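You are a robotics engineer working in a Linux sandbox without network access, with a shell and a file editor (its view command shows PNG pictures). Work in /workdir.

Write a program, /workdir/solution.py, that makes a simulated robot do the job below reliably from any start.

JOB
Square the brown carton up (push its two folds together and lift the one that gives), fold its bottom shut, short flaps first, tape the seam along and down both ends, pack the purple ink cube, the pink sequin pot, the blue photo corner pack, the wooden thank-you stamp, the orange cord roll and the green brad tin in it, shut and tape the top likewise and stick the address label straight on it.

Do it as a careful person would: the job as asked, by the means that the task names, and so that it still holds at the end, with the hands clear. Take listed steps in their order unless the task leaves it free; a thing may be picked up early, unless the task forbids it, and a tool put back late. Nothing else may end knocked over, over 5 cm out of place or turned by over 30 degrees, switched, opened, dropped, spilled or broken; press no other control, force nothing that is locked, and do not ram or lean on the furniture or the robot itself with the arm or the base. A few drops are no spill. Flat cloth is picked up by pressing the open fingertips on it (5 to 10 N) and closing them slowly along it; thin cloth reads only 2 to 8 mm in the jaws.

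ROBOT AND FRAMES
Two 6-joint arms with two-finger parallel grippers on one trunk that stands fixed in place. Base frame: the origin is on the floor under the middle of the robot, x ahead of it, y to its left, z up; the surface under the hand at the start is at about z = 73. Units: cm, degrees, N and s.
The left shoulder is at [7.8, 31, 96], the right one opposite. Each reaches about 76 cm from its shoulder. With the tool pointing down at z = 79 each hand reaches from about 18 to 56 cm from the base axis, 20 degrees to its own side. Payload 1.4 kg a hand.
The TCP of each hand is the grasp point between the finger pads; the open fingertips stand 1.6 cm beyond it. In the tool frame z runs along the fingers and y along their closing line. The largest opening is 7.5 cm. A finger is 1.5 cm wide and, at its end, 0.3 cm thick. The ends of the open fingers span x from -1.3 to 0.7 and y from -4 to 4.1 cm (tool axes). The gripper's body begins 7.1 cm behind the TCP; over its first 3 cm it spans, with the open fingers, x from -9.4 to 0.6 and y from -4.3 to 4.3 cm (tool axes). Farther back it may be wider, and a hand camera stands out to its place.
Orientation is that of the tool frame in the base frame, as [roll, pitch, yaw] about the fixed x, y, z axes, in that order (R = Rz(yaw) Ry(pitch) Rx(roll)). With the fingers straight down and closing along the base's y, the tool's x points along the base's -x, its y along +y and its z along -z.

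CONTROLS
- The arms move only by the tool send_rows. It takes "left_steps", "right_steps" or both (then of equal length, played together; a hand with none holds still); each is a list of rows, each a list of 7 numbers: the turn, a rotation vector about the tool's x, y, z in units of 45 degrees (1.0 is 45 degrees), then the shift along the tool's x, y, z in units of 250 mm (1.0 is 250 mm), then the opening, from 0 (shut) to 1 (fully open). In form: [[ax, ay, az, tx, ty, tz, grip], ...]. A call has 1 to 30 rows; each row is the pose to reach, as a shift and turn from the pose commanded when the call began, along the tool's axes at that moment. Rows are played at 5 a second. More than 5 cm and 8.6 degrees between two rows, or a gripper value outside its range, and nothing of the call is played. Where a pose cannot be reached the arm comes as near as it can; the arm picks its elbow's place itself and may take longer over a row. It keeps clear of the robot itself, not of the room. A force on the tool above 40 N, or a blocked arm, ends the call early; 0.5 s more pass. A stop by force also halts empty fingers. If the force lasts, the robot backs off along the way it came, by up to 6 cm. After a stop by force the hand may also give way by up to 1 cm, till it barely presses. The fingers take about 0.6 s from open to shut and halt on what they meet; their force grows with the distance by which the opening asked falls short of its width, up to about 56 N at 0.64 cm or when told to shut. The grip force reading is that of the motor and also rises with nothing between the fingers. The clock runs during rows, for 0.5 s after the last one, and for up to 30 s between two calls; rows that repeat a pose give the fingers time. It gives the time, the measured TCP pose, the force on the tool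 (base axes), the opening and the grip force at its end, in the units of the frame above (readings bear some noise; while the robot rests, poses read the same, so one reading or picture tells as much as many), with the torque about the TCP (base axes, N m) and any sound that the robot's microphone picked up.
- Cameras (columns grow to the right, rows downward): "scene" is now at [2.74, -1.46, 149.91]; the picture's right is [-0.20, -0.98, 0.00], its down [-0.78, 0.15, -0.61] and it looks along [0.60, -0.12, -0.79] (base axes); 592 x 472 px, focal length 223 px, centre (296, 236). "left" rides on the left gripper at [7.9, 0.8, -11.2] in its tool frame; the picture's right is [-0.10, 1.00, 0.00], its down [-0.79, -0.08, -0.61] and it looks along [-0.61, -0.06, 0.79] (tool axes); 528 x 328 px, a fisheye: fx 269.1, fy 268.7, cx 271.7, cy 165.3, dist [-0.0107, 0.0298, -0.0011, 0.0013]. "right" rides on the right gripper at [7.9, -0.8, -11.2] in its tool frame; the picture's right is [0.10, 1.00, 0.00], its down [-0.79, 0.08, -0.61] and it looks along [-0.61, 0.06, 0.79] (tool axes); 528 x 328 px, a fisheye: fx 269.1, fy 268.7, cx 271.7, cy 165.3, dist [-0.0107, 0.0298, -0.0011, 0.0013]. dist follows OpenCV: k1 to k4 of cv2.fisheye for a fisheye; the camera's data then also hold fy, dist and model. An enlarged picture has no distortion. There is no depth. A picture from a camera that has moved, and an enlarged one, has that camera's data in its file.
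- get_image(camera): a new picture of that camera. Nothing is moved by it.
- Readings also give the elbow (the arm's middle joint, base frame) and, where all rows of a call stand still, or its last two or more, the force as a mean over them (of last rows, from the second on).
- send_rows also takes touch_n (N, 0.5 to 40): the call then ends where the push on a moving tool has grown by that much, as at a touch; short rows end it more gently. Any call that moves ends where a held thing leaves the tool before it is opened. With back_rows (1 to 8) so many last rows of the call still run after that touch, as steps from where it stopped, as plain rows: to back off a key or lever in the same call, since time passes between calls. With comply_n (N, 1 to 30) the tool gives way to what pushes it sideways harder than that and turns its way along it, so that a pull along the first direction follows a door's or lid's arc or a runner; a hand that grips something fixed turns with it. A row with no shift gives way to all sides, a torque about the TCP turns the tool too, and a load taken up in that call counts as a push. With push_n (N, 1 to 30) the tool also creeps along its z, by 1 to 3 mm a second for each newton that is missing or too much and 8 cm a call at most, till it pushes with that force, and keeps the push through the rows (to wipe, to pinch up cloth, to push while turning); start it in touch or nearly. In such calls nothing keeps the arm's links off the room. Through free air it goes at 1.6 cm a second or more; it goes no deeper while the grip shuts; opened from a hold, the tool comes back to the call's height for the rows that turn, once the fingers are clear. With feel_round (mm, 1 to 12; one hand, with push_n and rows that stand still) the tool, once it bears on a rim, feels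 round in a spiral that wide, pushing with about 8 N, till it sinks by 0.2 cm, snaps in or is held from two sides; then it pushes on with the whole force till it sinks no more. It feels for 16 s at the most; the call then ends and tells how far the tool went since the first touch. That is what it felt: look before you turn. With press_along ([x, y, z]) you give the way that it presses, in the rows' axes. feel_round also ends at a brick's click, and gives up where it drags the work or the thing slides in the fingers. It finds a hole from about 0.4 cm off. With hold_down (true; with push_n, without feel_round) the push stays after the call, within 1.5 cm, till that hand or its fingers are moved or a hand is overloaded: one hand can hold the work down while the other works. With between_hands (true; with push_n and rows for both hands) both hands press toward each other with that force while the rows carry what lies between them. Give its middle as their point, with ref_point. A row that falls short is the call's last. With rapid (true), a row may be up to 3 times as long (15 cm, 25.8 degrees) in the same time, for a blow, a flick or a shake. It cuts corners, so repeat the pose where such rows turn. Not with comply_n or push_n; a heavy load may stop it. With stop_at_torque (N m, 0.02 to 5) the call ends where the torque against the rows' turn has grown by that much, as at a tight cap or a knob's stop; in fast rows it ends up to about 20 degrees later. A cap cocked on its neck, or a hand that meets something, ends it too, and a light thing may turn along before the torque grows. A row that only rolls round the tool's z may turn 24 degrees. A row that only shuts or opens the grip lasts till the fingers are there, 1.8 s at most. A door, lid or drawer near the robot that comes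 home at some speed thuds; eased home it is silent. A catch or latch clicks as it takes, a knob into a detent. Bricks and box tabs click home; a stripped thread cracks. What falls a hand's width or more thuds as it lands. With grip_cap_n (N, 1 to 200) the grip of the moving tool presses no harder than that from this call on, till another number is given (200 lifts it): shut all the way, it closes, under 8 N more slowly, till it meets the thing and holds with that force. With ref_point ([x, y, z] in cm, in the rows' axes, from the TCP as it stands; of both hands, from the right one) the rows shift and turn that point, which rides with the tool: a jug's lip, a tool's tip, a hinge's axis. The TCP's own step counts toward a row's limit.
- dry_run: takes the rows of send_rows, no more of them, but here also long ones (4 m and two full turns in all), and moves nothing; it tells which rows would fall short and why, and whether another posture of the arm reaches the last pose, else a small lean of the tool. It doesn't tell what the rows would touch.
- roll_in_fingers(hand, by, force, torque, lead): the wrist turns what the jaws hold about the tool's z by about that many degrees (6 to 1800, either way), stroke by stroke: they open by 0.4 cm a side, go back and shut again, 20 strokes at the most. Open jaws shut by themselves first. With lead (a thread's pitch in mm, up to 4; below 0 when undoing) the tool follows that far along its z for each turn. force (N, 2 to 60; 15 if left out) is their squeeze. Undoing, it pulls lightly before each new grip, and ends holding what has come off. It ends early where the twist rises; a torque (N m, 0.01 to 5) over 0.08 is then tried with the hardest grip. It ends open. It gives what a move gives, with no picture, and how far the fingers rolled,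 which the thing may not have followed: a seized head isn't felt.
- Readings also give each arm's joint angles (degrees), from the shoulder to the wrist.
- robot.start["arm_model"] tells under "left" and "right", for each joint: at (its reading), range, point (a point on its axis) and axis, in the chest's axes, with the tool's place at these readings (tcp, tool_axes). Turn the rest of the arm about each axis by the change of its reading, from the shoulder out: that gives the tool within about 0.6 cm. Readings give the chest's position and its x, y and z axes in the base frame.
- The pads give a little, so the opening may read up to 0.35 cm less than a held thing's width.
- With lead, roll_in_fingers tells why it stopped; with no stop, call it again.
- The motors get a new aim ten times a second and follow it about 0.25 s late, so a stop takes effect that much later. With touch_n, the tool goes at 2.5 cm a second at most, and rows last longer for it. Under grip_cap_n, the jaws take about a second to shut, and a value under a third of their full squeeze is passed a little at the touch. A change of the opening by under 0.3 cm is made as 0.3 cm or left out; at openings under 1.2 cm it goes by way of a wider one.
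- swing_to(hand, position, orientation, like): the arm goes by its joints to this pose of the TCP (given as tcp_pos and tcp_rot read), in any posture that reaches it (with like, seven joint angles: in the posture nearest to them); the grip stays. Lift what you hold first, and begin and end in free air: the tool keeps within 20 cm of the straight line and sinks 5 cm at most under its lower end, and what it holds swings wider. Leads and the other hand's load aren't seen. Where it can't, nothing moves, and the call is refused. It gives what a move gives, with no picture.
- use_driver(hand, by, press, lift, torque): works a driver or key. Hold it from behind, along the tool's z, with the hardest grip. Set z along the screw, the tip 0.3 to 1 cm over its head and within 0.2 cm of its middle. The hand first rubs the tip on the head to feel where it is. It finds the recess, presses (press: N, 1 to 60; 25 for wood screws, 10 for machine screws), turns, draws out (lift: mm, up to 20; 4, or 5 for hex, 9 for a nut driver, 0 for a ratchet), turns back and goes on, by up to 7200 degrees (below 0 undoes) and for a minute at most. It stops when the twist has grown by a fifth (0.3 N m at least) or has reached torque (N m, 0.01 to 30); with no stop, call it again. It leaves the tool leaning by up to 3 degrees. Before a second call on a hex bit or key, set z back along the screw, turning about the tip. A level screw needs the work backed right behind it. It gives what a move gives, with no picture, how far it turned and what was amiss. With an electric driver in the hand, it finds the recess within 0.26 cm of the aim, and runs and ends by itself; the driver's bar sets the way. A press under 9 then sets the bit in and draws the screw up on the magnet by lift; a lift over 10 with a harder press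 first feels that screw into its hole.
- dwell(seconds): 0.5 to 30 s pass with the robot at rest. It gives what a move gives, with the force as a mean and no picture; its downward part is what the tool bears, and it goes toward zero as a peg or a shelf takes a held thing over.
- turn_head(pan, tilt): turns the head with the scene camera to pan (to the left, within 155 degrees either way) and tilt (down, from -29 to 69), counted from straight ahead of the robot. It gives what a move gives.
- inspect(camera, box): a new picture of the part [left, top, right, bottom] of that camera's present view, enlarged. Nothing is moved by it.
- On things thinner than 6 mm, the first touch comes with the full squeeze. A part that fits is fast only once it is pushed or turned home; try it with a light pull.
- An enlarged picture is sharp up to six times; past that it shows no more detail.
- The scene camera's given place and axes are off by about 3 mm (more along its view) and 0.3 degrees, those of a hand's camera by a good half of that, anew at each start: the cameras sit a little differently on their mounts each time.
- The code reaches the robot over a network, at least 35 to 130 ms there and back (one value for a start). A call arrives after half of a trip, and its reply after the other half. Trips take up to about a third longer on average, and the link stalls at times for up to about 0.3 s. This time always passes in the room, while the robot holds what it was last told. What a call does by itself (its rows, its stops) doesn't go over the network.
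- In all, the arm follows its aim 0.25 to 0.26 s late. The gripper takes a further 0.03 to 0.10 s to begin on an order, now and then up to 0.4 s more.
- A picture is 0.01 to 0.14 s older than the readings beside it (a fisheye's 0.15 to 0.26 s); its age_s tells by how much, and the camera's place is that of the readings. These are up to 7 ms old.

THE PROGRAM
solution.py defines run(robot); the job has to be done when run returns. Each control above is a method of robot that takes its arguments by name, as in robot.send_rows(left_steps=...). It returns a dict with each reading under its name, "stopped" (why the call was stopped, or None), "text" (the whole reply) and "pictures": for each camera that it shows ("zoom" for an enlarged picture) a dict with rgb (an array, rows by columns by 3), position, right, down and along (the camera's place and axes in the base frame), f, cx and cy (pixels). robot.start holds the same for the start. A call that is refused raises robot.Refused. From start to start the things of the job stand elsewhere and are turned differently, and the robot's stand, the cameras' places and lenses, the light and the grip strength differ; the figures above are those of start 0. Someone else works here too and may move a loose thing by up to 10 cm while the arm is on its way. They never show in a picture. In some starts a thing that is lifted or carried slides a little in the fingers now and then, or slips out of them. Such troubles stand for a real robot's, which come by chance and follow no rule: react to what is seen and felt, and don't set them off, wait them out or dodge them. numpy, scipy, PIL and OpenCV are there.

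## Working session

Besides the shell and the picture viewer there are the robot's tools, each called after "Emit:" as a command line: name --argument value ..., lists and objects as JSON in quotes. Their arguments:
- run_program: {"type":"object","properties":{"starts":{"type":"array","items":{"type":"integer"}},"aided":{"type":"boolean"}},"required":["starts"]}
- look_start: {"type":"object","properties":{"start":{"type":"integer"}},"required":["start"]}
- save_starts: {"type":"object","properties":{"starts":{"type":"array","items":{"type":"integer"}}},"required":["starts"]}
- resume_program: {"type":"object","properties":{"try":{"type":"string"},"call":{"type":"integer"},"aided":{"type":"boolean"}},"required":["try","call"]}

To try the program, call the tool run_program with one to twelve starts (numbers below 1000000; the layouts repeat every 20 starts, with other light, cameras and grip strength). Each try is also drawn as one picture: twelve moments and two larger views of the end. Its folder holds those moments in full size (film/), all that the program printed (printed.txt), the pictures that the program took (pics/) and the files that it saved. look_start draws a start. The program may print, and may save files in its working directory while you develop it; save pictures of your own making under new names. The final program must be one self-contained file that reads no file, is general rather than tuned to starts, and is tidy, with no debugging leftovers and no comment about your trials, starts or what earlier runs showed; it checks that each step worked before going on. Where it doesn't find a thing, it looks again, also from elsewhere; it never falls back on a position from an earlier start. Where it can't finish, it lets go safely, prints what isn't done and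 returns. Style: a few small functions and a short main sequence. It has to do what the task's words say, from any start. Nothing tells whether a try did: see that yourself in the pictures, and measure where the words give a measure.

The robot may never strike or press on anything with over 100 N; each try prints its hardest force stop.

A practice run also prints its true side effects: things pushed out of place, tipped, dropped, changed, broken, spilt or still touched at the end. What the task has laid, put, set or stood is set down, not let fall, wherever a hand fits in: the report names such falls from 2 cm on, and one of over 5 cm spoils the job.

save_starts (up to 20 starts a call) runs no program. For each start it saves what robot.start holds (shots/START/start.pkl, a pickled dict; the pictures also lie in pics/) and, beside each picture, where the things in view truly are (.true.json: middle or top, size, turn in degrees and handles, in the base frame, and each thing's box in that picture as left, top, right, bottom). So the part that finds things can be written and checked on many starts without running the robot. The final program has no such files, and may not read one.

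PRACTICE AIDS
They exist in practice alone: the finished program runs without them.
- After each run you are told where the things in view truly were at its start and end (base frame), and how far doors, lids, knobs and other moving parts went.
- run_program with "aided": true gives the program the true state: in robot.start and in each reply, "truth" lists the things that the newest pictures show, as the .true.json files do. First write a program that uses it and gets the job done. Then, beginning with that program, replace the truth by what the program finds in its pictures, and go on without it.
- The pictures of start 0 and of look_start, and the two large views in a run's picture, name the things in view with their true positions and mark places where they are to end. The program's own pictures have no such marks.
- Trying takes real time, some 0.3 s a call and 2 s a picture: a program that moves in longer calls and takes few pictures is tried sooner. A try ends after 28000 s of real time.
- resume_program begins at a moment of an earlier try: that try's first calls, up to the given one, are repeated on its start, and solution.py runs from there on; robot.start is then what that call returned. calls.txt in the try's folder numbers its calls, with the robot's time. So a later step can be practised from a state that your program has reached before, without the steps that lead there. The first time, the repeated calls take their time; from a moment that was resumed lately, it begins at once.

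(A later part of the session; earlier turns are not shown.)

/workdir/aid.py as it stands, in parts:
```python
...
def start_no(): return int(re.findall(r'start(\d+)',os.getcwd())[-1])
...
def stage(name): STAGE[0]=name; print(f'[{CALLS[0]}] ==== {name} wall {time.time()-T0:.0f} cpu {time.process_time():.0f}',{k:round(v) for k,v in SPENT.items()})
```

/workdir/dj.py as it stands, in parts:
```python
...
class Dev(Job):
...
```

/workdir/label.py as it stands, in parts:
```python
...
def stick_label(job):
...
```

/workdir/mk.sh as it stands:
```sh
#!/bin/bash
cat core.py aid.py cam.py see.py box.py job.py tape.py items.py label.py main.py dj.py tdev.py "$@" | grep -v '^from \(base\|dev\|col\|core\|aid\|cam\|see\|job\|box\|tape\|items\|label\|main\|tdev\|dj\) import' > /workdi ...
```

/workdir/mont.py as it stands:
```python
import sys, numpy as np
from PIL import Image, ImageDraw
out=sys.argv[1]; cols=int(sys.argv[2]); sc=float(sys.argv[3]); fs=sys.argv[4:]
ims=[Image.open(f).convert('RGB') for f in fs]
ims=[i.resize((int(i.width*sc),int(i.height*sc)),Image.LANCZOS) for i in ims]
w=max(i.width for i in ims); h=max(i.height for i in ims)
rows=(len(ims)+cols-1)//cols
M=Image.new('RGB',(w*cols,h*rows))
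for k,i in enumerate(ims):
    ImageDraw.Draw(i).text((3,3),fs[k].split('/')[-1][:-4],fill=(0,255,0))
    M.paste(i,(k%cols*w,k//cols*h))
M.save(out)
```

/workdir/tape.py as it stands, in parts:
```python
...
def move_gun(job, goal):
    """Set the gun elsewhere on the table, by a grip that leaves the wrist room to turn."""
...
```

```bash
cd /workdir && cat tape.py label.py main.py dj.py tdev.py t3.py
```

```text
from job import *


# ---------------------------------------------------------------- the tape gun

WORKING_GRIP, GRIP_PLACE = rot(Y, -18) @ DOWN @ rot(Z, 180), vec(-5.2, -1.7, 2.7)
GUN_PARTS = ((3.7, .85, 5.8), (13.5, -4.5, 2.8), (-10, -1.7, 1.8), (-14, -1.7, 1.8))
FIRST_TILT, FAR_TILT = 12, -44


def in_hand(point, grip=WORKING_GRIP):
    """A point of the gun in the frame of the tool that holds it."""
    return grip.T @ (point - GRIP_PLACE)


def at_gun(gun, grip):
    """The right hand's poses above the handle of a lying gun and round it."""
    origin, axes = gun
    return [(origin + axes @ (GRIP_PLACE - back * grip @ Z), axes @ grip) for back in (6, 0)]


def take_gun(job, grip):
    """Take the gun by its handle, close to the roll, and lift it."""
    arms = job.arms
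    for _ in range(4):
        above, down = at_gun(job.locate_gun(), grip)
        job.travel("right", above, .8)
        arms.settle({"right": above})
        arms.shift(1.5, right=down[0] - above[0])
        arms.jaws(right=0)
        note("gun", arms.opening("right"))
        if 1.8 < arms.opening("right") < 2.7 and arms.shift(1, right=4 * Z) and arms.shift(1.5, right=4 * Z):
            job.room.gun = None
            arms.load["right"] = [(*in_hand(vec(x, y, 2.85), grip), radius) for x, y, radius in GUN_PARTS]
            return
        arms.jaws(right=.8)
        arms.shift(right=5 * Z)
        job.park("right")
    raise Failed("the tape gun does not stay in the hand")


def lay_gun(job, grip, gun):
    arms = job.arms
    above, (p, axes) = at_gun(gun, grip)
    job.travel("right", (p + 8 * Z, axes), 0)
    arms.play({"right": [(p + 2 * Z, axes)]}, 1.5)
    arms.play({"right": [(p, axes)]}, .5)
    arms.jaws(right=.7)
    arms.play({"right": [above]}, 1.5)
    job.room.gun, arms.load["right"] = gun, ()
    job.park("right")


def move_gun(job, goal):
    """Set the gun elsewhere on the table, by a grip that leaves the wrist room to turn."""
    def poses(pitch):
        return at_gun(job.room.gun, tool(pitch=pitch)) + at_gun(goal, tool(pitch=pitch))

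    grip = tool(pitch=easiest("right", ((18, 24, 30, 36),), poses, .8, job.blocks()[:1], lambda pitch: pitch / 3)[0])
    take_gun(job, grip)
    lay_gun(job, grip, goal)


def gun_stand(job):
    """A free place where the wrist can take the gun by the working grip."""
    things = [job.room.card, *job.taping_place(LYING).blocks()]

    def gun(x, y, yaw):
        return vec(job.room.edge + x, y, TABLE), rot(Z, yaw)

    def poses(*place):
        return at_gun(gun(*place), WORKING_GRIP) + at_gun(gun(*place), tool(pitch=24))

    def crowding(*place):
        origin, axes = gun(*place)
        parts = np.array(GUN_PARTS)
        return max(0, 9 - clearance(origin + parts * (1, 1, 0) @ axes.T + 3 * Z, parts[:, 2], things)) * 8

    return gun(*easiest("right", (range(8, 21, 3), range(-64, -47, 2), range(25, 61, 5)), poses, .8, BODY, crowding))


# ---------------------------------------------------------------- taping

def press_top(job, spot, axes, grip, force):
    """Press the left fingertips on a spot of the shut carton's top."""
    arms, carton = job.arms, job.carton
    p, _ = placed(carton.at(*spot, carton.top), axes, CORNER)
    job.travel("left", (p + 3 * Z, axes), grip)
    arms.settle({"left": (p + 1.5 * Z, axes)})
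    p, push = arms.aim["left"][0] - 1.5 * Z, 0
    for _ in range(8):
        arms.play({"left": [braced("left", p, axes, (-push * Z, CORNER))]}, 1)
        note("press", push, arms.aim["left"][0] - p, arms.point("left", CORNER) - carton.at(*spot, carton.top), arms.force("left"), brief())
        if abs(arms.force("left")[2] - force) < 2:
            return
        push += np.clip(.7 * (force - arms.force("left")[2]), -5, 7)


def release(job, by):
    arms = job.arms
    p, axes = arms.pose("left")
    arms.play({"left": [(p + Z, axes), (p + by, axes)]}, 1.5)


def hold_seam(job):
    """While the right finger keeps the flaps down, set the left fingertips astride the seam; then free the right hand."""
    arms, carton = job.arms, job.carton
    release(job, carton.axes @ vec(0, 3, 5))

    def poses(twist, lean):
        return [placed(carton.at(0, 5.5, carton.top), tool(carton.yaw + twist, -lean, 0, 90), CORNER)]

    _, axes = poses(*easiest("left", ((0, 10, 20, 30), range(34, 63, 4)), poses, .35, job.blocks(), lambda twist, lean: twist / 3 + lean / 4))[0]
    press_top(job, (0, 5.5), axes, .35, 22)
    p, axes = arms.aim["right"]
    arms.play({"right": [(p + carton.axes @ vec(-1, -3, 4), rot(Y, -15) @ axes)]}, 1.5)
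    job.park("right")
    job.locate(job.carton, 2)


def gun_pose(carton, y, z, tilt, roller=in_hand(ROLLER), grip=WORKING_GRIP):
    """The right hand's pose for the roller's middle at y and z over the seam, the gun's nose tilted ahead."""
    axes = carton.axes @ rot(X, tilt) @ np.column_stack([-Z, -Y, -X]) @ grip
    return placed(carton.at(0, y, carton.top + z), axes, roller)


def steady(job):
    """Hold the carton down by its far flap, beside the way that the right arm takes to the left end."""
    carton = job.carton
    way = [gun_pose(carton, *station) for station in
           ((-2, 1.25, FIRST_TILT), (4, 1.25, -15), (10, 1.25, FAR_TILT), (13.5, 1.5, FAR_TILT), (12.6, -5, FAR_TILT), (12.6, -5, -28))]
    blocks = job.blocks() + [carton.box((-3, -11, 0), (3, 14, 30))] + arm_blocks("right", way, spare=4)

    def poses(y, azimuth, elevation, roll):
        return [placed(carton.at(5.5, y, carton.top + .2), tool(azimuth, 0, 90 - elevation, roll), TIP)]

    options = (3, 6, 8.5), range(-140, -49, 10), range(20, 61, 8), range(-180, 180, 30)
    best = easiest("left", options, poses, 0, blocks, lambda y, azimuth, elevation, roll: -elevation / 5 + y / 3, room=2)
    press_top(job, (5.5, best[0]), poses(*best)[0][1], 0, 18)


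class Roller:
    """The gun's roller, led along the seam with a chosen force, which the soft arm's stretch provides."""

    def __init__(self, job):
        self.job, self.arms = job, job.arms
        self.at, self.grip, self.sag, self.rips = in_hand(ROLLER), WORKING_GRIP, np.zeros(3), 0

    def look(self):
        """See where the gun truly is, for the wrist's readings are some degrees off."""
        p, axes = self.arms.pose("right")
        gun_axes = axes @ self.grip.T
        origin = p + axes @ self.at - gun_axes @ ROLLER
        picture = self.job.eye.look(corners(origin + gun_axes @ vec(7, -1, 2.85), (11, 9, 6), gun_axes))
        try:
            origin, gun_axes = find_held_gun(picture, origin, gun_axes)
        finally:
            seen_gun(self, picture, origin, gun_axes)
        self.at, self.grip = (origin + gun_axes @ ROLLER - p) @ axes, gun_axes.T @ axes

    def go(self, y, z, tilt, push=(0, 0), drag=(0, 0)):
        """Go to y and z over the seam; how far from there the roller came to rest, in the carton's axes."""
        arms, carton = self.arms, self.job.carton
        p, axes = gun_pose(carton, y, z, tilt, self.at, self.grip)
        push, drag = carton.axes @ vec(0, *push), carton.axes @ vec(0, *drag)
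        pose = braced("right", p + self.sag, axes, (push + drag, self.at), (4.2 * Z, in_hand(vec(2, .3, 2.85))))
        if not arms.play({"right": [pose]}, 1.2, 5):
            raise Failed("the tape gun was stopped")
        error = arms.point("right", self.at) - p - axes @ self.at
        across = push * (error @ push) / max(push @ push, 1e-6)
        if np.linalg.norm(across) < 1.5:
            self.sag = self.sag - np.clip(.6 * (error - across), -.5, .5)
        self.rips += arms.heard("rip")
        note(round(y, 1), round(z, 1), "err", error @ carton.axes, "true", true_roller(self), "F", ((arms.force("right") + 4.2 * Z) @ carton.axes).round(), *extra(arms.reading), brief()[:32])
        return error @ carton.axes


def tape_seam(job):
    """Run the gun up the right end, along the seam and down the left end, and cut the tape."""
    roller, end = Roller(job), LONG / 2 + CARD + ROLLER_RADIUS
    job.travel("right", gun_pose(job.carton, -14.5, 3, FIRST_TILT), 0)
    roller.go(-15, 2, FIRST_TILT)
    roller.look()
    for y, push in ((-15, 0), (-14, 0), (-end, 2), (-end, 5)):
        error = roller.go(y, -4.8, FIRST_TILT, (push, 0))
    roller.at = roller.at - error[1] * job.carton.axes @ Y @ job.arms.pose("right")[1]
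    for z in np.arange(-4.8, -.4, .8):
        roller.go(-end, z, FIRST_TILT, (6, 0))
    for y, z, push in ((-end, 0, (2, 0)), (-end, 2.8, (0, 0)), (-9.8, 2.8, (0, 0)), (-9.8, 1.25, (0, -3)), (-9.8, 1.25, (0, -7))):
        roller.go(y, z, FIRST_TILT, push, (.7, 0))
    for y in np.arange(-8.6, -1, 1.4):
        roller.go(y, 1.25, FIRST_TILT, (0, -7), (1.5, 0))
    release(job, job.carton.axes @ vec(0, 6, 5))
    steady(job)
    for y in np.arange(-.6, 10.5, 1.2):
        roller.go(y, 1.25, np.interp(y, (-2, 10), (FIRST_TILT, FAR_TILT)), (0, -7), (1.5, 0))
    for y, z, push in ((10.8, 1.25, (0, -2)), (11.5, 2.2, (0, 0)), (14, 2, (0, 0)), (14, -.7, (0, 0)), (end, -.7, (-3, 0)), (end, -.7, (-6, 0))):
        roller.go(y, z, FAR_TILT, push)
    for z in np.arange(-1.4, -5.1, -.7):
        roller.go(end, z, FAR_TILT, (-6, 0))
    for tilt in range(FAR_TILT + 4, -20, 4):
        roller.go(end, z, tilt, (-6, 0))
        if job.arms.heard("snap"):
            break
    for y, z in ((end + .5, z), (end + 3, z), (end + 3, 4)):
        roller.go(y, z, FAR_TILT + 6)
    release(job, job.carton.axes @ vec(3, 3, 4))
from items import *


# ---------------------------------------------------------------- the label

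LABEL, PINCHED = vec(11.4, 7.6, 0), 1.7
LABEL_LINE = -3.2


def take_label(job):
    """Pinch the label's free end and peel it off its feeder; the axes of that end in the hand."""
    arms, (middle, along) = job.arms, job.room.label
    picture = job.eye.look(corners(middle, (18, 18, 2)))
    middle, along = job.room.label = find_label(picture, vec(*middle[:2], heading(along @ X)), (11, 11, 20))

    def poses(slope, twist):
        axes = along @ tool(twist, 0, 90 - slope, -90)
        return [placed(middle + along @ vec(PINCHED - LABEL[0] / 2 - back, 0, z), axes, TIP) for back, z in ((4, 0), (0, 0), (4, 8))]

    slope, twist = easiest("left", ((15, 20, 25, 30, 35), (0, -10, -20)), poses, .45, job.blocks(), lambda slope, twist: slope - twist)
    before, at, lifted = poses(slope, twist)
    job.travel("left", before, .45)
    arms.settle({"left": before})
    arms.shift(1, left=at[0] - before[0])
    arms.jaws(left=0)
    note("pinched", thing("address"), arms.point("left", TIP), arms.force("left"))
    arms.shift(1, left=lifted[0] - at[0])
    note("lifted", thing("address"), arms.point("left", TIP))
    return at[1].T @ along @ rot(Z, twist) @ rot(Y, slope) @ rot(Z, -twist)


def find_held_label(job, axes):
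    """The far end and the axes of the label that hangs from the left fingers with about these axes, or None."""
    pinch, steps = job.arms.point("left", TIP), np.linspace(0, 1, 12)[:, None]
    length = LABEL[0] - PINCHED
    picture = job.eye.look(corners(pinch + axes @ X * length / 2, (9, 9, 5)))
    coolness = -shades(picture)[1] / .15
    outlines = [(coolness, vec(1, s * LABEL[1] / 2, 0) + steps * (length - 1.5) * X, s * Y[None]) for s in (1, -1)]
    outlines.append((coolness, vec(length, -3.4, 0) + steps * 6.8 * Y, X[None]))
    pinch, axes, fit = fit_pose(picture, outlines, pinch, axes, (2.5, 2.5, .3, 12, 12, 12))
    note("held label", pinch + axes @ X * (length - 5.7), heading(axes @ X), heading(axes @ Y) - 90, np.degrees(np.arccos(axes[2, 2])), thing("address"))
    return (pinch + axes @ X * length, axes) if fit > .4 else None


def lay_label(job, held):
    """Touch the top with the label's far end and lower the pinched one; whether there was a label in the hand."""
    arms, carton = job.arms, job.carton
    along, goal = carton.axes @ rot(Z, -90), carton.at(LABEL_LINE, -LABEL[0] / 2, carton.top)
    above = placed(goal + along @ vec(-7.2, 0, 9.3), along @ rot(Y, 27) @ held.T, TIP)
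    job.travel("left", (above[0] + 4 * Z, above[1]), 0)
    arms.shift(1.5, left=-4 * Z)
    arms.settle({"left": above})
    seen = find_held_label(job, along @ rot(Y, 43))
    if seen:
        end, label = seen
        turn = rot(Z, carton.yaw - heading(label @ Y))
        (p, axes), pinch = arms.aim["left"], arms.point("left", TIP)
        span, hand = turn @ (pinch - end) @ along, turn @ (p - pinch)
        first = heading(vec(-span[0], span[2]))
        arc = [goal + hand + along @ rot(Y, slope - first) @ span for slope in np.linspace(first, 5, 6)]
        arms.play({"left": [(p, turn @ axes) for p in [arc[0] + 2 * Z] + arc]}, .8)
        note("laid", thing("address"), goal - 5.7 * along @ X, heading(along @ X), arms.force("left"), arms.point("left", TIP) - goal)
    return bool(seen)


def press_label(job):
    """Hold the label down with a right fingertip while the left hand lets go; then press it on all along."""
    arms, carton = job.arms, job.carton
    above = placed(carton.at(LABEL_LINE, 0, carton.top + 3), tool(carton.yaw, 35, 0), TIP)
    job.travel("right", above, 0)
    arms.settle({"right": (above[0] - 1.5 * Z, above[1])})
    arms.touch_down("right")
    arms.shift(right=-.5 * Z)
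    note("pressed", thing("address"), arms.force("right"))
    arms.jaws(left=.15)
    arms.shift(.6, left=carton.axes @ vec(0, 4.5, 2.2))
    note("let go", thing("address"), arms.force("left"))
    job.park("left")
    p, axes = arms.aim["right"]
    dabs = [(p + carton.axes @ vec(0, y, z), axes) for y in (0, 2.2, 4.4, -2.2, -4.4) for z in (3.5, 1, 0, 0, 0, 3.5)]
    arms.play({"right": dabs[4:]}, 1.5)
    job.park("right")


def stick_label(job):
    carton = job.locate(job.carton)
    for _ in range(3):
        if lay_label(job, take_label(job)):
            break
        job.arms.jaws(left=.3)
        job.park("left")
    else:
        raise Failed("the label does not come off its feeder")
    press_label(job)
    carton = job.locate(carton)
    middle = carton.at(LABEL_LINE, 0, carton.top)
    picture = job.eye.look(corners(middle, (12, 14, 1)))
    place, fit = find_rectangle(picture, -shades(picture)[1] / .15, middle[2], LABEL[:2] / 2, vec(*middle[:2], carton.yaw - 90), (4, 4, 20))
    note("label", place, fit * 100, thing("address"))
    if fit < .4 or abs(place[2] - carton.yaw + 90) > 8:
        raise Failed("the label is not straight on the top")
from label import *


# ---------------------------------------------------------------- the job

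def seal(job):
    """Shut the carton's upper end, short flaps first, and tape it."""
    stance = job.carton.stance
    stage("slide"); slide(job, job.middle_place(stance))
    stage("short"); fold_short_flaps(job)
    stage("slide"); slide(job, job.taping_place(stance))
    stage("long"); fold_long_flaps(job)
    stage("hold"); hold_seam(job)
    stand = job.room.gun
    stage("gun"); take_gun(job, WORKING_GRIP)
    stage("tape"); tape_seam(job)
    stage("lay"); lay_gun(job, WORKING_GRIP, stand)
    job.park()
    job.locate(job.carton)


def turn_over(job):
    carton = job.carton
    stage("turn1"); quarter_turn(job, Carton(*carton.at(0, 3, 0)[:2], carton.yaw + 5, LYING_TAPED))
    stage("turn2"); quarter_turn(job, job.packing_place())


def pack_all(job):
    for item, slot in zip(ITEMS, SLOTS):
        stage(item.name); pack(job, item, slot)
    job.arms.play({hand: [job.arms.aim[hand]] for hand in HANDS}, grip_cap_n=200)
    job.room.packed = True
    job.locate(job.carton)


def whole(job):
    home = job.room.gun
    stage("square"); square_up(job)
    stage("stand"); stand_up(job, job.middle_place(BOTTOM_UP))
    stage("movegun"); move_gun(job, gun_stand(job))
    seal(job)
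    turn_over(job)
    pack_all(job)
    seal(job)
    stage("label"); stick_label(job)
    stage("home"); move_gun(job, home)
    stage("end")
from main import *
def true_carton(stance):
    T=TRUTH['_now']; t=T['brown carton']; yaw=wrap(t['yaw']+90,180); C=rot(Z,yaw)
    o=np.array(t['centre'])+C@rot(Y,90*max(0,stance-1))@[0,0,7.65]
    return Carton(o[0],o[1],yaw,stance)
def seen(job,picture,guess,fit):
    c=job.carton; T=TRUTH.get('_now',{}); e=''
    if 'brown carton' in T: t=true_carton(c.stance); e=vec(*(c.foot-t.foot)[:2],c.yaw-t.yaw); state()
    note('carton',c.foot[:2],c.yaw,'skew',c.skew,c.flaps.round(),'fit',fit*100,'moved',vec(*(c.foot-guess.foot)[:2],c.yaw-guess.yaw),'err',e)
    pickle.dump(dict(pic=picture,truth=T,stance=c.stance,flaps=tuple(guess.flaps),guess=(*guess.foot[:2],guess.yaw)),open(f'look{CALLS[0]}.pkl','wb'))
def true_roller(r):
    T=TRUTH.get('_now',{})
    if 'teal tape gun' not in T or 'brown carton' not in T: return ''
    o,R=true_gun(T['teal tape gun'],r.arms.pose('right')[1]@r.grip.T); c=true_carton(r.job.carton.stance)
    return (o+R@ROLLER-c.at(0,0,c.top))@c.axes
def seen_gun(r,picture,origin,axes):
    c=r.job.carton; note('roller seen',(origin+axes@ROLLER-c.at(0,0,c.top))@c.axes,'true',true_roller(r))
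    pickle.dump(dict(pic=picture,pose=r.arms.pose('right'),truth=TRUTH.get('_now')),open(f'gun{CALLS[0]}.pkl','wb'))
class Dev(Job):
    def __init__(s,robot,run=None,resume=False):
        LAST['job']=s
        if resume:
            s.arms=Arms(robot)
            d=pickle.load(open(f'/workdir/rooms/{start_no()}.pkl','rb')); s.room=Room.__new__(Room)
            s.eye=Eye.__new__(Eye); s.eye.arms=s.arms; s.eye.whole=d['whole']
            TRUTH['_now']={t['name']:t for t in robot.start.get('truth') or []}
            CALLS[0]=resume
            AIMS.update({k:v for k,v in pickle.load(open(glob.glob(f'/workdir/runs/{run}_*/aims.pkl')[0],'rb')).items() if k<=resume})
            s.arms.aim,s.arms.grip=map(dict,AIMS[resume][:2])
            c,s.room.__dict__,s.arms.load=pickle.loads(AIMS[resume][2])
            s.carton=Carton(*c) if len(c)>5 else Carton(*c[:4],SHUT if c[4] else OPEN)
        else:
            Job.__init__(s,robot)
            pickle.dump(dict(room=s.room.__dict__,whole=s.eye.whole),open(f'/workdir/rooms/{start_no()}.pkl','wb'))
    def look(s): s.eye.look(corners(s.carton.at(0,0,11),(13,14,12))); state()
from dj import *
def brief():
    T=TRUTH['_now']; t=T.get('brown carton',{})
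    return f"C{t.get('centre')} {t.get('yaw')} {t.get('tilt')} "+' '.join(f"{k.split()[2][0]}{t['now']:.0f}" for k,t in T.items() if 'flap' in k and k.split()[2] in('front','back') and t['now']>5)
def thing(word):
    return ' '.join(f"{t.get('centre')} yaw {t.get('yaw')} tilt {t.get('tilt')} z {t.get('foot_top_z')}" for k,t in TRUTH['_now'].items() if word in k)
from tdev import *
def run(robot):
    job=Dev(robot,'091',467)
    home=pickle.load(open(f'/workdir/rooms/{start_no()}.pkl','rb'))['room']['gun']
    stage("long"); fold_long_flaps(job)
    stage("hold"); hold_seam(job)
    stand = job.room.gun
    stage("gun"); take_gun(job, WORKING_GRIP)
    stage("tape"); tape_seam(job)
    stage("lay"); lay_gun(job, WORKING_GRIP, stand)
    job.park()
    job.locate(job.carton)
    stage("end")
```

```bash
cd /workdir && cat items.py; cat last.sh
```

```text
from tape import *


# ---------------------------------------------------------------- packing

Item = collections.namedtuple("Item", "name size round hue chroma")
ITEMS = (Item("purple ink cube", vec(3.4, 3.4, 2.4), False, 302, 40), Item("pink sequin pot", vec(4, 4, 2.8), True, 322, 20),
         Item("blue photo corner pack", vec(3.4, 4.4, 2.6), False, 277, 42), Item("wooden stamp", vec(3.4, 4.6, 2.6), False, 80, 7),
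         Item("orange cord roll", vec(4, 4, 3), True, 52, 28), Item("green brad tin", vec(4.2, 4.2, 2.2), True, 155, 25))


def find_item(picture, item, guess, spread, blocks=()):
    """(x, y, yaw) of an item near the guess and outside the blocks, from its outline and hue, and how well these fit."""
    rgb = cv2.GaussianBlur(picture["rgb"].astype(np.float32), (0, 0), .8) / 255
    light, a, b = cv2.cvtColor(rgb, cv2.COLOR_RGB2LAB).transpose(2, 0, 1)
    colour = a + 1j * b
    grey = colour[(light > 25) & (np.abs(colour) < 14)]
    colour = (colour - np.median(grey.real) - 1j * np.median(grey.imag)) * np.exp(-1j * np.radians(item.hue))
    likeness = np.clip(2 * colour.real / item.chroma - .8, 0, 1) * np.exp(-(colour.imag / (np.abs(colour) / 6 + 3)) ** 2)
    outward = ring() if item.round else np.repeat(vec(-X, Y, X, -Y), 6, 0)
    along = 0 if item.round else np.cross(Z, outward) * np.tile(np.linspace(-.8, .8, 6), 4)[:, None]
    outline = (outward + along) * item.size / 2

    def score(poses, coarseness):
        turns, feet = rot(Z, -poses[:, 2]), poses * (1, 1, 0) + (TABLE + .2) * Z
        points, normals = feet[:, None] + outline @ turns, outward @ turns
        sight = unit(picture["position"] - points)
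        points += ((sight * normals).sum(-1, keepdims=True) < 0) * item.size[2] * Z
        across = unit(np.cross(np.cross(Z, normals), sight)) * np.sign(sight[..., 2:]) * .8 * coarseness
        inner, outer = (project(picture, points + s * across) for s in (-1, 1))
        steps = [(sample(image, inner) - sample(image, outer)) / size for image, size in ((light, 25), (a, 14), (b, 14))]
        hue = (sample(likeness, inner) - sample(likeness, outer)).mean(1)
        return (np.tanh(np.linalg.norm(steps, axis=0)).mean(1) + hue) / 2 - (clearance(feet[:, None], 1, blocks) < 0 if blocks else 0)

    return search(score, vec(*guess[:2], 0), (spread, spread, 90), int(2000 + 400 * spread), 14)


def locate_item(job, item, guess):
    """Look for the item near the guess, then all over the table; (x, y, yaw), or None."""
    elsewhere = [*job.carton.blocks(), block(job.room.gun[0], (14, 7, 5), job.room.gun[1])]
    for middle, spread in ((guess, 13), (vec(job.room.edge + 16, 12), 24), (vec(job.room.edge + 16, -28), 24)):
        picture = job.eye.look(corners(vec(*middle[:2], TABLE), (spread + 3, spread + 3, 2)))
        place, fit = find_item(picture, item, middle, spread, elsewhere)
        note(item.name, place, fit * 100, thing(item.name.split()[0]))
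        if fit > .46:
            return place
    return None


def round_item(job, item, place, turn, pitch):
    """A hand's poses above a standing item and with the fingertips round it."""
    tray, half, across, _ = job.room.tray
    top = vec(*place[:2], TABLE + item.size[2])
    top[2] += .4 * (np.abs((top - tray) @ across)[:2] < half[:2] + 1).all()
    p, axes = placed(top - Z, tool(place[2] + turn, 0, pitch), vec(-.5, 0, .9))
    return [(p + 5 * Z, axes), (p, axes)]


def wide_for(width):
    return min(1.0, (width + 2.6) / 7.5)


def best_grasp(job, hand, item, place):
    """The turn and the pitch with which the hand best takes the item, and how hard that is."""
    def poses(*grasp):
        return round_item(job, item, place, *grasp)

    grip, blocks = wide_for(item.size[1]), job.blocks()
    grasp = easiest(hand, (range(-180, 180, 15 if item.round else 90), range(-10, 41 if hand == "left" else 21, 5)), poses, grip, blocks,
                    lambda turn, pitch: abs(pitch) / 2 + (not item.round and turn % 180 == 0) * 8 * (item.size[1] - item.size[0]))
    return grasp, hardship(hand, [poses(*grasp)], grip, blocks)[0]


def take_item(job, hand, item, place):
    """Hover over the item, see it by the hand's camera, grip and lift it; its middle and axes in the hand, or None."""
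    arms, grip = job.arms, wide_for(item.size[1])
    (turn, pitch), _ = best_grasp(job, hand, item, place)
    above, _ = round_item(job, item, place, turn, pitch)
    job.travel(hand, above, grip)
    arms.settle({hand: above}, .4)
    picture = arms.call("inspect", camera=hand, box=[130, 20, 410, 300])["pictures"]["zoom"]
    seen, fit = find_item(picture, item, place, 4)
    note("hover", seen, fit * 100, thing(item.name.split()[0]))
    pickle.dump((picture, item.name, place), open(f"item{CALLS[0]}.pkl", "wb"))
    if fit < .42:
        return None
    seen[2] = place[2] + (0 if item.round else wrap(seen[2] - place[2], 90))
    above, (p, axes) = round_item(job, item, seen, turn, pitch)
    sag = arms.aim[hand][0] - arms.pose(hand)[0]
    arms.play({hand: [(above[0] + sag - 2 * Z, axes)]}, 1.5)
    if arms.play({hand: [(p + sag, axes)]}, touch_n=9):
        arms.settle({hand: (p, axes)}, .25)
        arms.play({hand: [(*arms.aim[hand], 0)] * 7}, grip_cap_n=22)
    arms.shift(1.5, **{hand: 5 * Z})
    note("took", arms.opening(hand), thing(item.name.split()[0]))
    if holding(arms, hand):
        middle = (vec(*seen[:2], p[2] + 1 - item.size[2] / 2 - .9) - p) @ axes
        arms.load[hand] = [(*middle, 2.8)]
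        return middle, axes.T @ rot(Z, seen[2])
    return None


def holding(arms, hand):
    return arms.grip[hand] == 0 and arms.opening(hand) > 1.7


def set_item(job, hand, item, held, spot, axes, height):
    """From this height, lower the held item until it stands on the spot, let go and rise; whether it was set there."""
    arms, (middle, turned) = job.arms, held
    p = spot - (axes @ middle - np.abs(axes @ turned)[2] @ item.size / 2 * Z) * Z
    job.travel(hand, (p + height * Z, axes), 0)
    arms.settle({hand: (p + height * Z, axes)}, .2)
    above = arms.aim[hand]
    if holding(arms, hand):
        arms.play({hand: [(above[0] - (height + 1.5) * Z, axes)]}, touch_n=6)
        note("set", arms.pose(hand)[0] - p, arms.force(hand), thing(item.name.split()[0]), brief())
    arrived = holding(arms, hand) and arms.pose(hand)[0][2] < p[2] + 1.2
    if arrived:
        arms.jaws(**{hand: (arms.opening(hand) + 1.2) / 7.5})
    arms.shift(1, **{hand: 3 * Z})
    arms.play({hand: [above]}, 2)
    note("left it", thing(item.name.split()[0]), *extra(arms.reading))
    if not holding(arms, hand):
        arms.load[hand] = ()
    return arrived


def relay_place(job, item):
    """A free place on the table from which the right hand takes an item easily."""
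    things = job.blocks()[1:]

    def poses(x, y, yaw):
        return round_item(job, item, (x, y, 0), yaw, 5)

    def crowding(x, y, yaw):
        return 30 * max(0, 1.5 - clearance(vec((x, y, TABLE)), 3, things)) + np.hypot(x - 6, y - 30) / 3 + abs(yaw) / 5

    options = np.arange(max(28, job.room.edge + 4.5), 52, 1.5), range(-12, 13, 2), range(-30, 46, 15)
    return vec(*easiest("right", options, poses, .95, job.blocks(), crowding))


def hand_over(job, item, place):
    """With the left hand, bring the item to where the right one reaches it; its new place, or None."""
    goal, arrived = relay_place(job, item), False
    held = take_item(job, "left", item, place)
    if held:
        def poses(yaw):
            return [(vec(*goal[:2], TABLE + z), rot(Z, yaw) @ held[1].T) for z in (2, 7)]

        yaws = range(-180, 180, 15) if item.round else (goal[2], goal[2] + 180)
        axes = poses(*easiest("left", (yaws,), poses, .75, job.blocks()))[0][1]
        arrived = set_item(job, "left", item, held, vec(*goal[:2], TABLE), axes, 5)
    job.park("left")
    return goal if arrived else None


def put_in(job, item, held, slot):
    """Set the held item on the carton's floor: near the far wall or the near one, and leaning toward the end it is to go to."""
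    carton, (x, y) = job.carton, slot
    axes = carton.axes @ rot(Y, -20 if x > 0 else -4) @ rot(X, y * 3.6) @ tool(roll=90 * np.sign(y))
    return set_item(job, "right", item, held, carton.at(x, y, .8), axes, 20)


def pack(job, item, slot):
    place, last = None, job.room.tray[0]
    for _ in range(10):
        last = place = locate_item(job, item, last) if place is None else place
        if place is None:
            break
        if best_grasp(job, "right", item, place)[1] > 20:
            place = hand_over(job, item, place)
            continue
        job.locate(job.carton)
        held, place = take_item(job, "right", item, place), None
        done = held and put_in(job, item, held, slot)
        job.park("right")
        if done:
            return
    raise Failed(f"the {item.name} is not packed")


SLOTS = (3.2, 6.3), (-1.5, -6.3), (-1.5, 3.8), (3.2, -3.8), (3.2, 1.2), (-1.5, -1.2)
#!/bin/bash
# last.sh run cols scale : montage of the zoom pictures taken after the resume point
d=$(ls -d /workdir/runs/$1_*|head -1); n=${4:-4}
python3 /workdir/mont.py /tmp/m.png $2 $3 $(ls $d/pics/*.png | tail -$n)
```

```bash
cd /workdir && cat > t3.py <<'E'
from tdev import *
def run(robot):
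    job=Dev(robot,'095',578)
    home=pickle.load(open(f'/workdir/rooms/{start_no()}.pkl','rb'))['room']['gun']
    stage("label"); stick_label(job)
    stage("home"); move_gun(job, home)
    stage("end")
E
./mk.sh t3.py; tail -5 runs/095_start1/calls.txt
```

```text
574 1158.2 s send_rows
575 1159.7 s send_rows
576 1165.2 s send_rows
577 1170.6 s send_rows
578 1170.7 s inspect
```

Emit:
resume_program --try "095_start1" --call 578 --aided true

```text
start 1: the program ran to its end; ended at 1259 s after 42 calls; force stops 0; side effects: none; picture: runs/096_start1/film.png
truly, at the start (base frame, cm): brown carton middle [41.7, -12.7, 73.2], turned -106.0 degrees; purple ink cube middle [35.2, 30.9, 74.6], turned -102.0 degrees; brown carton inside top [37.4, -11.5, 80.8], turned -106.0 degrees; pink sequin pot middle [34.1, 23.4, 74.8], turned -97.0 degrees; blue photo corner pack middle [33.0, 15.9, 74.7], turned -101.0 degrees; wooden thank-you stamp middle [42.7, 29.8, 74.7], turned -96.0 degrees; orange cord roll middle [41.6, 22.3, 74.9], turned -100.0 degrees; green brad tin middle [40.5, 14.8, 74.5], turned -95.0 degrees; address label middle [55.6, 11.2, 80.5], turned -80.0 degrees; brown carton left bottom flap middle [34.5, -7.0, 73.8], turned to 0.0 degrees (shut 90.0, open 0.0); brown carton front bottom flap middle [33.2, -10.2, 73.2], turned to 0.0 degrees (shut 90.0, open 0.0); brown carton left wall middle [42.7, -9.3, 73.8], turned to 2.0 degrees (shut 90.0, open 0.0); brown carton back bottom flap middle [29.0, -24.6, 74.1], turned to 0.0 degrees (shut 90.0, open 0.0); supplies tray middle [37.9, 22.8, 73.5], turned -98.0 degrees; brown carton back wall middle [37.5, -27.1, 74.1], turned to 178.0 degrees (shut 90.0, open 0.0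); brown carton left top flap middle [50.8, -11.7, 73.8], turned to 0.0 degrees (shut 90.0, open 0.0)
truly, at the end (base frame, cm): brown carton middle [48.4, -13.5, 78.2], turned -51.0 degrees; address label middle [40.3, -20.9, 83.5], turned -140.0 degrees; window handle middle [39.4, 52.9, 110.7], turned to 0.0 degrees (shut 0.0, open 90.0); supplies tray middle [38.3, 22.9, 73.5], turned -97.0 degrees; brown carton back wall middle [36.6, -23.4, 78.2], turned to 91.1 degrees (shut 90.0, open 0.0); brown carton back top flap middle [39.6, -21.0, 83.3], turned to 90.4 degrees (shut 90.0, open 0.0); teal tape gun middle [46.3, -50.7, 75.9], turned 6.0 degrees
truly, parts that move: brown carton left bottom flap turns from 90 (shut) to 0 (open) degrees: 0 at the start, 0 to 0 on the way, 0 at the end; brown carton front bottom flap turns from 90 (shut) to 0 (open) degrees: 0 at the start, 0 to 90 on the way, 90 at the end; brown carton left wall turns from 90 (shut) to 0 (open) degrees: 2 at the start, 2 to 89 on the way, 88.9 at the end; brown carton back bottom flap turns from 90 (shut) to 0 (open) degrees: 0 at the start, 0 to 90.1 on the way, 90 at the end; brown carton back wall turns from 90 (shut) to 0 (open) degrees: 178 at the start, 91.1 to 178 on the way, 91.1 at the end; brown carton left top flap turns from 90 (shut) to 0 (open) degrees: 0 at the start, 0 to 93.8 on the way, 91.2 at the end; window handle turns from 0 (shut) to 90 (open) degrees: 0 at the start, 0 to 0 on the way, 0 at the end; brown carton back top flap turns from 90 (shut) to 0 (open) degrees: -1.3 at the start, -1.3 to 90.6 on the way, 90.4 at the end
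[578] ==== label wall 401 cpu 1 {}
[579]  C[48.4, -13.5, 78.2] yaw-51 tilt90 btf=90 w 88.9
[579] carton [ 41.9 -18.7] 39.4 skew 1.5 [119.  63.  84.  90.] fit 75.4 moved [ 0.2 -0.1 -0.2] err [-0.6 -0.4  0.4]
[580] easiest left (15, 0) margin 10.0 gap 2.1
[584] pinched [55.7, 11.1, 81.0] yaw -80.0 tilt 0 z [80.5, 81.5] [51.3 10.5 81.4] [-3.1 -0.1  3.2]
[585] lifted [51.1, 10.2, 85.8] yaw -81.0 tilt 31 z [83.2, 88.5] [47.3  9.5 88.4]
[590] pose [-0.6  0.1 -0.  -2.  -1.8 -0.2] 96.0
[590] held label [ 39.9 -21.8  90.1] -50.6 -50.7 40.3 [40.7, -21.7, 89.1] yaw -140.0 tilt 42 z [85.5, 92.7]
[591] laid [40.5, -21.1, 84.3] yaw -140.0 tilt 0 z [83.4, 85.2] [ 39.4 -20.7  83.4] -50.6 [-0.6  1.5  3.2] [-5.4  7.   1.8]
[591] TIGHT way right -0.0 23
[599] pressed [40.5, -21.1, 84.3] yaw -140.0 tilt 0 z [83.4, 85.2] [ 4.9 -1.9 11.5]
[601] let go [40.3, -21.0, 83.7] yaw -140.0 tilt 0 z [83.4, 83.9] [ 0.5 -1.1 -0.6]
[602] REACH right 39 48 [ 43.2 -25.1  87.9] [  0.  58.  49.  96.  64. -45.]
[603] STOPPED ['right hand out of reach, approached as far as the arm can: row 29 (row 29: joint 4 at its end (1 is at the shoulder); short by 0.8 cm and 0.0 degrees)']
[605]  C[48.4, -13.5, 78.2] yaw-51 tilt90 btf=90 w 88.9
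[605] carton [ 42.  -18.7] 38.7 skew 1.5 [121.  63. 107.  81.] fit 75.9 moved [ 0.1 -0.1 -0.7] err [-0.5 -0.4 -0.3]
[606] label [ 39.7 -21.3 -50.6] 96.270386 [40.3, -20.9, 83.5] yaw -140.0 tilt 0 z [83.4, 83.6]
[606] ==== home wall 533 cpu 3 {'inspect': 6, 'send_rows': 123}
[606] easiest right (18,) margin 32.0 gap 5.1
[612] gun 2.2
[620] ==== end wall 575 cpu 4 {'inspect': 7, 'send_rows': 163}
```

View /workdir/runs/096_start1/film.png

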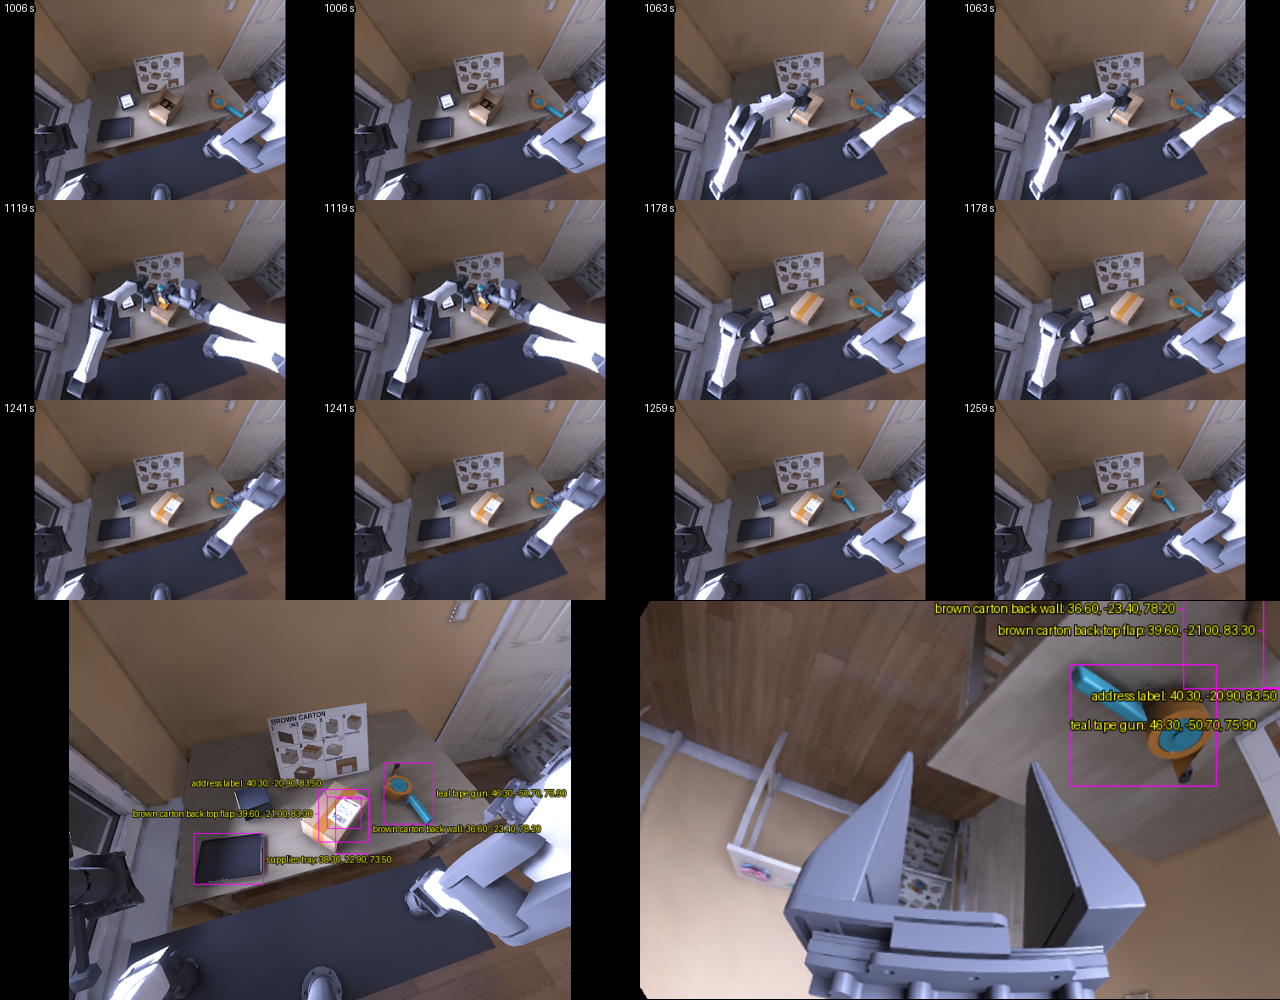

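```bash
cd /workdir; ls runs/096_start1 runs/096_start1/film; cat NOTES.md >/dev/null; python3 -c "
import pickle
d=pickle.load(open('rooms/1.pkl','rb')); print(d['room']['gun'])
d=pickle.load(open('rooms/r1.pkl','rb')); 
print([ (k,t) for k,t in (d['truth'].items() if isinstance(d['truth'],dict) else [(t['name'],t) for t in d['truth']]) if 'gun' in k])"
```

```text
runs/096_start1:
aims.pkl
calls.txt
film
film.png
look579.pkl
look605.pkl
pics
printed.txt
solution.py

runs/096_start1/film:
00_1006s.png
01_1006s.png
02_1063s.png
03_1063s.png
04_1119s.png
05_1119s.png
06_1178s.png
07_1178s.png
08_1241s.png
09_1241s.png
10_1259s.png
11_1259s.png
(array([ 46.03320435, -50.94662254,  73.        ]), array([[ 0.9977738 , -0.06668923,  0.        ],
       [ 0.06668923,  0.9977738 ,  0.        ],
       [ 0.        ,  0.        ,  1.        ]]))
[('teal tape gun', {'name': 'teal tape gun', 'centre': [46.5, -50.6, 75.9], 'size': [30.7, 12.5, 5.8], 'yaw': 3.0, 'tilt': 0, 'foot_top_z': [73.0, 78.8], 'handles': [[37.2, -52.9, 75.9]]})]
```

```bash
cd /workdir; ./last.sh 096 2 1.0 4; ls runs/096_start1/pics
```

```text
638_zoom.json
638_zoom.png
639_zoom.json
639_zoom.png
640_zoom.json
640_zoom.png
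651_zoom.json
651_zoom.png
666_zoom.json
666_zoom.png
667_zoom.json
667_zoom.png
668_zoom.json
668_zoom.png
```

View /tmp/m.png

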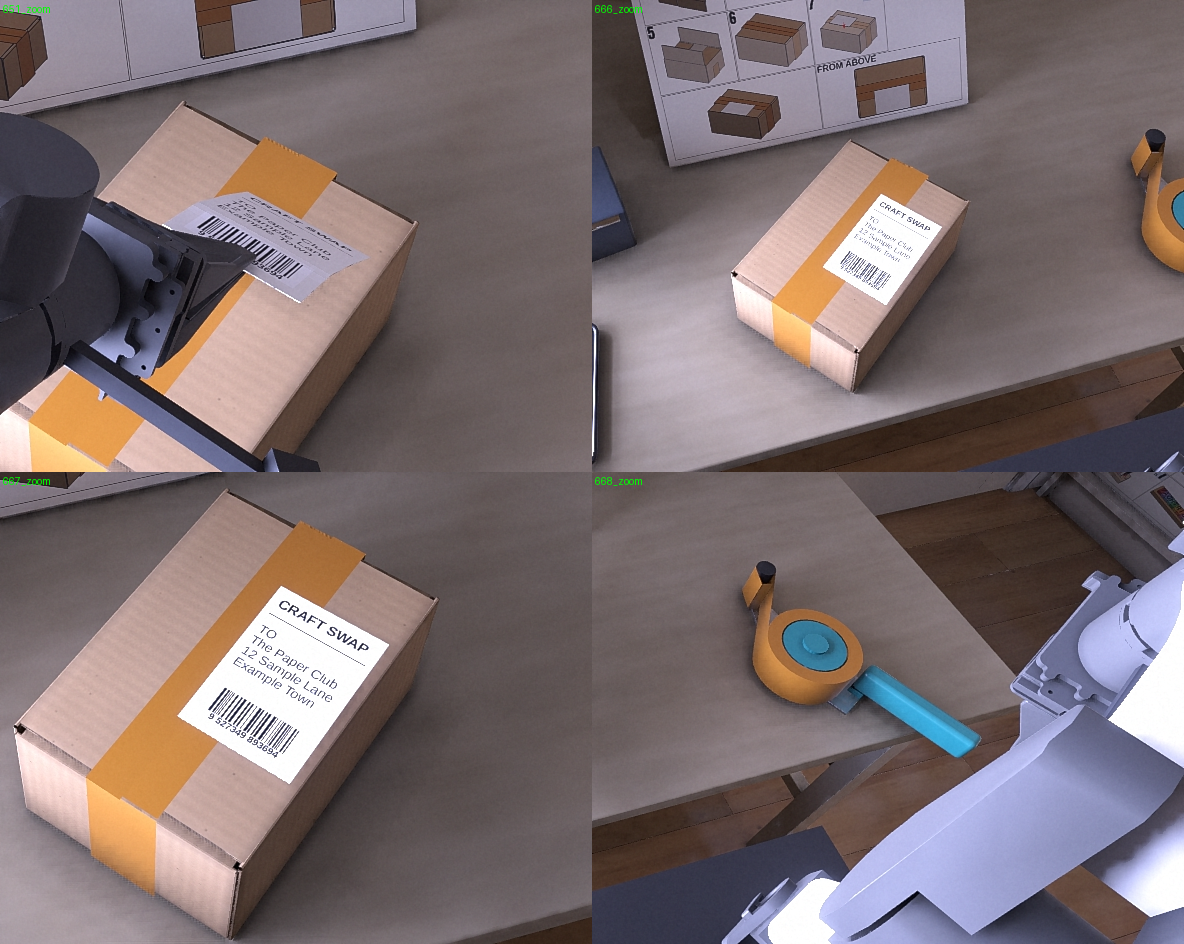

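```bash
cd /workdir; ls runs | sed 's/_.*//' | uniq -c | awk '$1>1'; for r in $(ls runs | sed 's/_.*//' | uniq -c | awk '$1>1{print $2}' | tail -3); do for d in runs/${r}_*; do echo $d $(wc -l < $d/calls.txt) $(find $d -type f -printf '%TT\n' | sort | sed -n '1p;$p' | cut -c1-8); done; done; nproc; free -m; ps aux --sort=-%cpu | head -5
```

```text
     10 006
      3 017
     10 028
     10 071
runs/017_start1 16 00:00:00 07:02:24
runs/017_start21 16 00:00:00 07:02:22
runs/017_start41 6 00:00:00 07:02:07
runs/028_start0 8 00:00:00 08:08:43
runs/028_start1 8 00:00:00 08:08:41
runs/028_start2 8 00:00:00 08:08:07
runs/028_start3 8 00:00:00 08:08:08
runs/028_start4 8 00:00:00 08:08:42
runs/028_start5 8 00:00:00 08:08:41
runs/028_start6 8 00:00:00 08:09:13
runs/028_start7 8 00:00:00 08:08:08
runs/028_start8 8 00:00:00 08:08:08
runs/028_start9 8 00:00:00 08:09:13
runs/071_start10 4 00:00:00 11:37:43
runs/071_start11 4 00:00:00 11:37:15
runs/071_start12 4 00:00:00 11:37:14
runs/071_start13 4 00:00:00 11:36:37
runs/071_start14 4 00:00:00 11:37:46
runs/071_start15 4 00:00:00 11:36:34
runs/071_start16 4 00:00:00 11:37:14
runs/071_start17 4 00:00:00 11:36:37
runs/071_start18 4 00:00:00 11:36:37
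runs/071_start19 4 00:00:00 11:37:11
2
               total        used        free      shared  buff/cache   available
Mem:            3984         289        3745          13         146        3695
Swap:              0           0           0
USER       PID %CPU %MEM    VSZ   RSS TTY      STAT START   TIME COMMAND
agent    10744  4.5  0.0   5712  3004 ?        S    15:06   0:00 bash /dev/fd/3
root         1  0.2  0.3  67196 14520 ?        S<Ll 06:09   1:29 /process_api --firecracker-init --addr 0.0.0.0:2024 --max-ws-buffer-size 32768 --block-local-connections --log-vsock-port 5002 --control-vsock-port 5001 --listen-vsock-port 2024 --tcp-readiness-only --auth-required
root     10678  0.2  0.0      0     0 ?        I    15:02   0:00 [kdamond.0]
```

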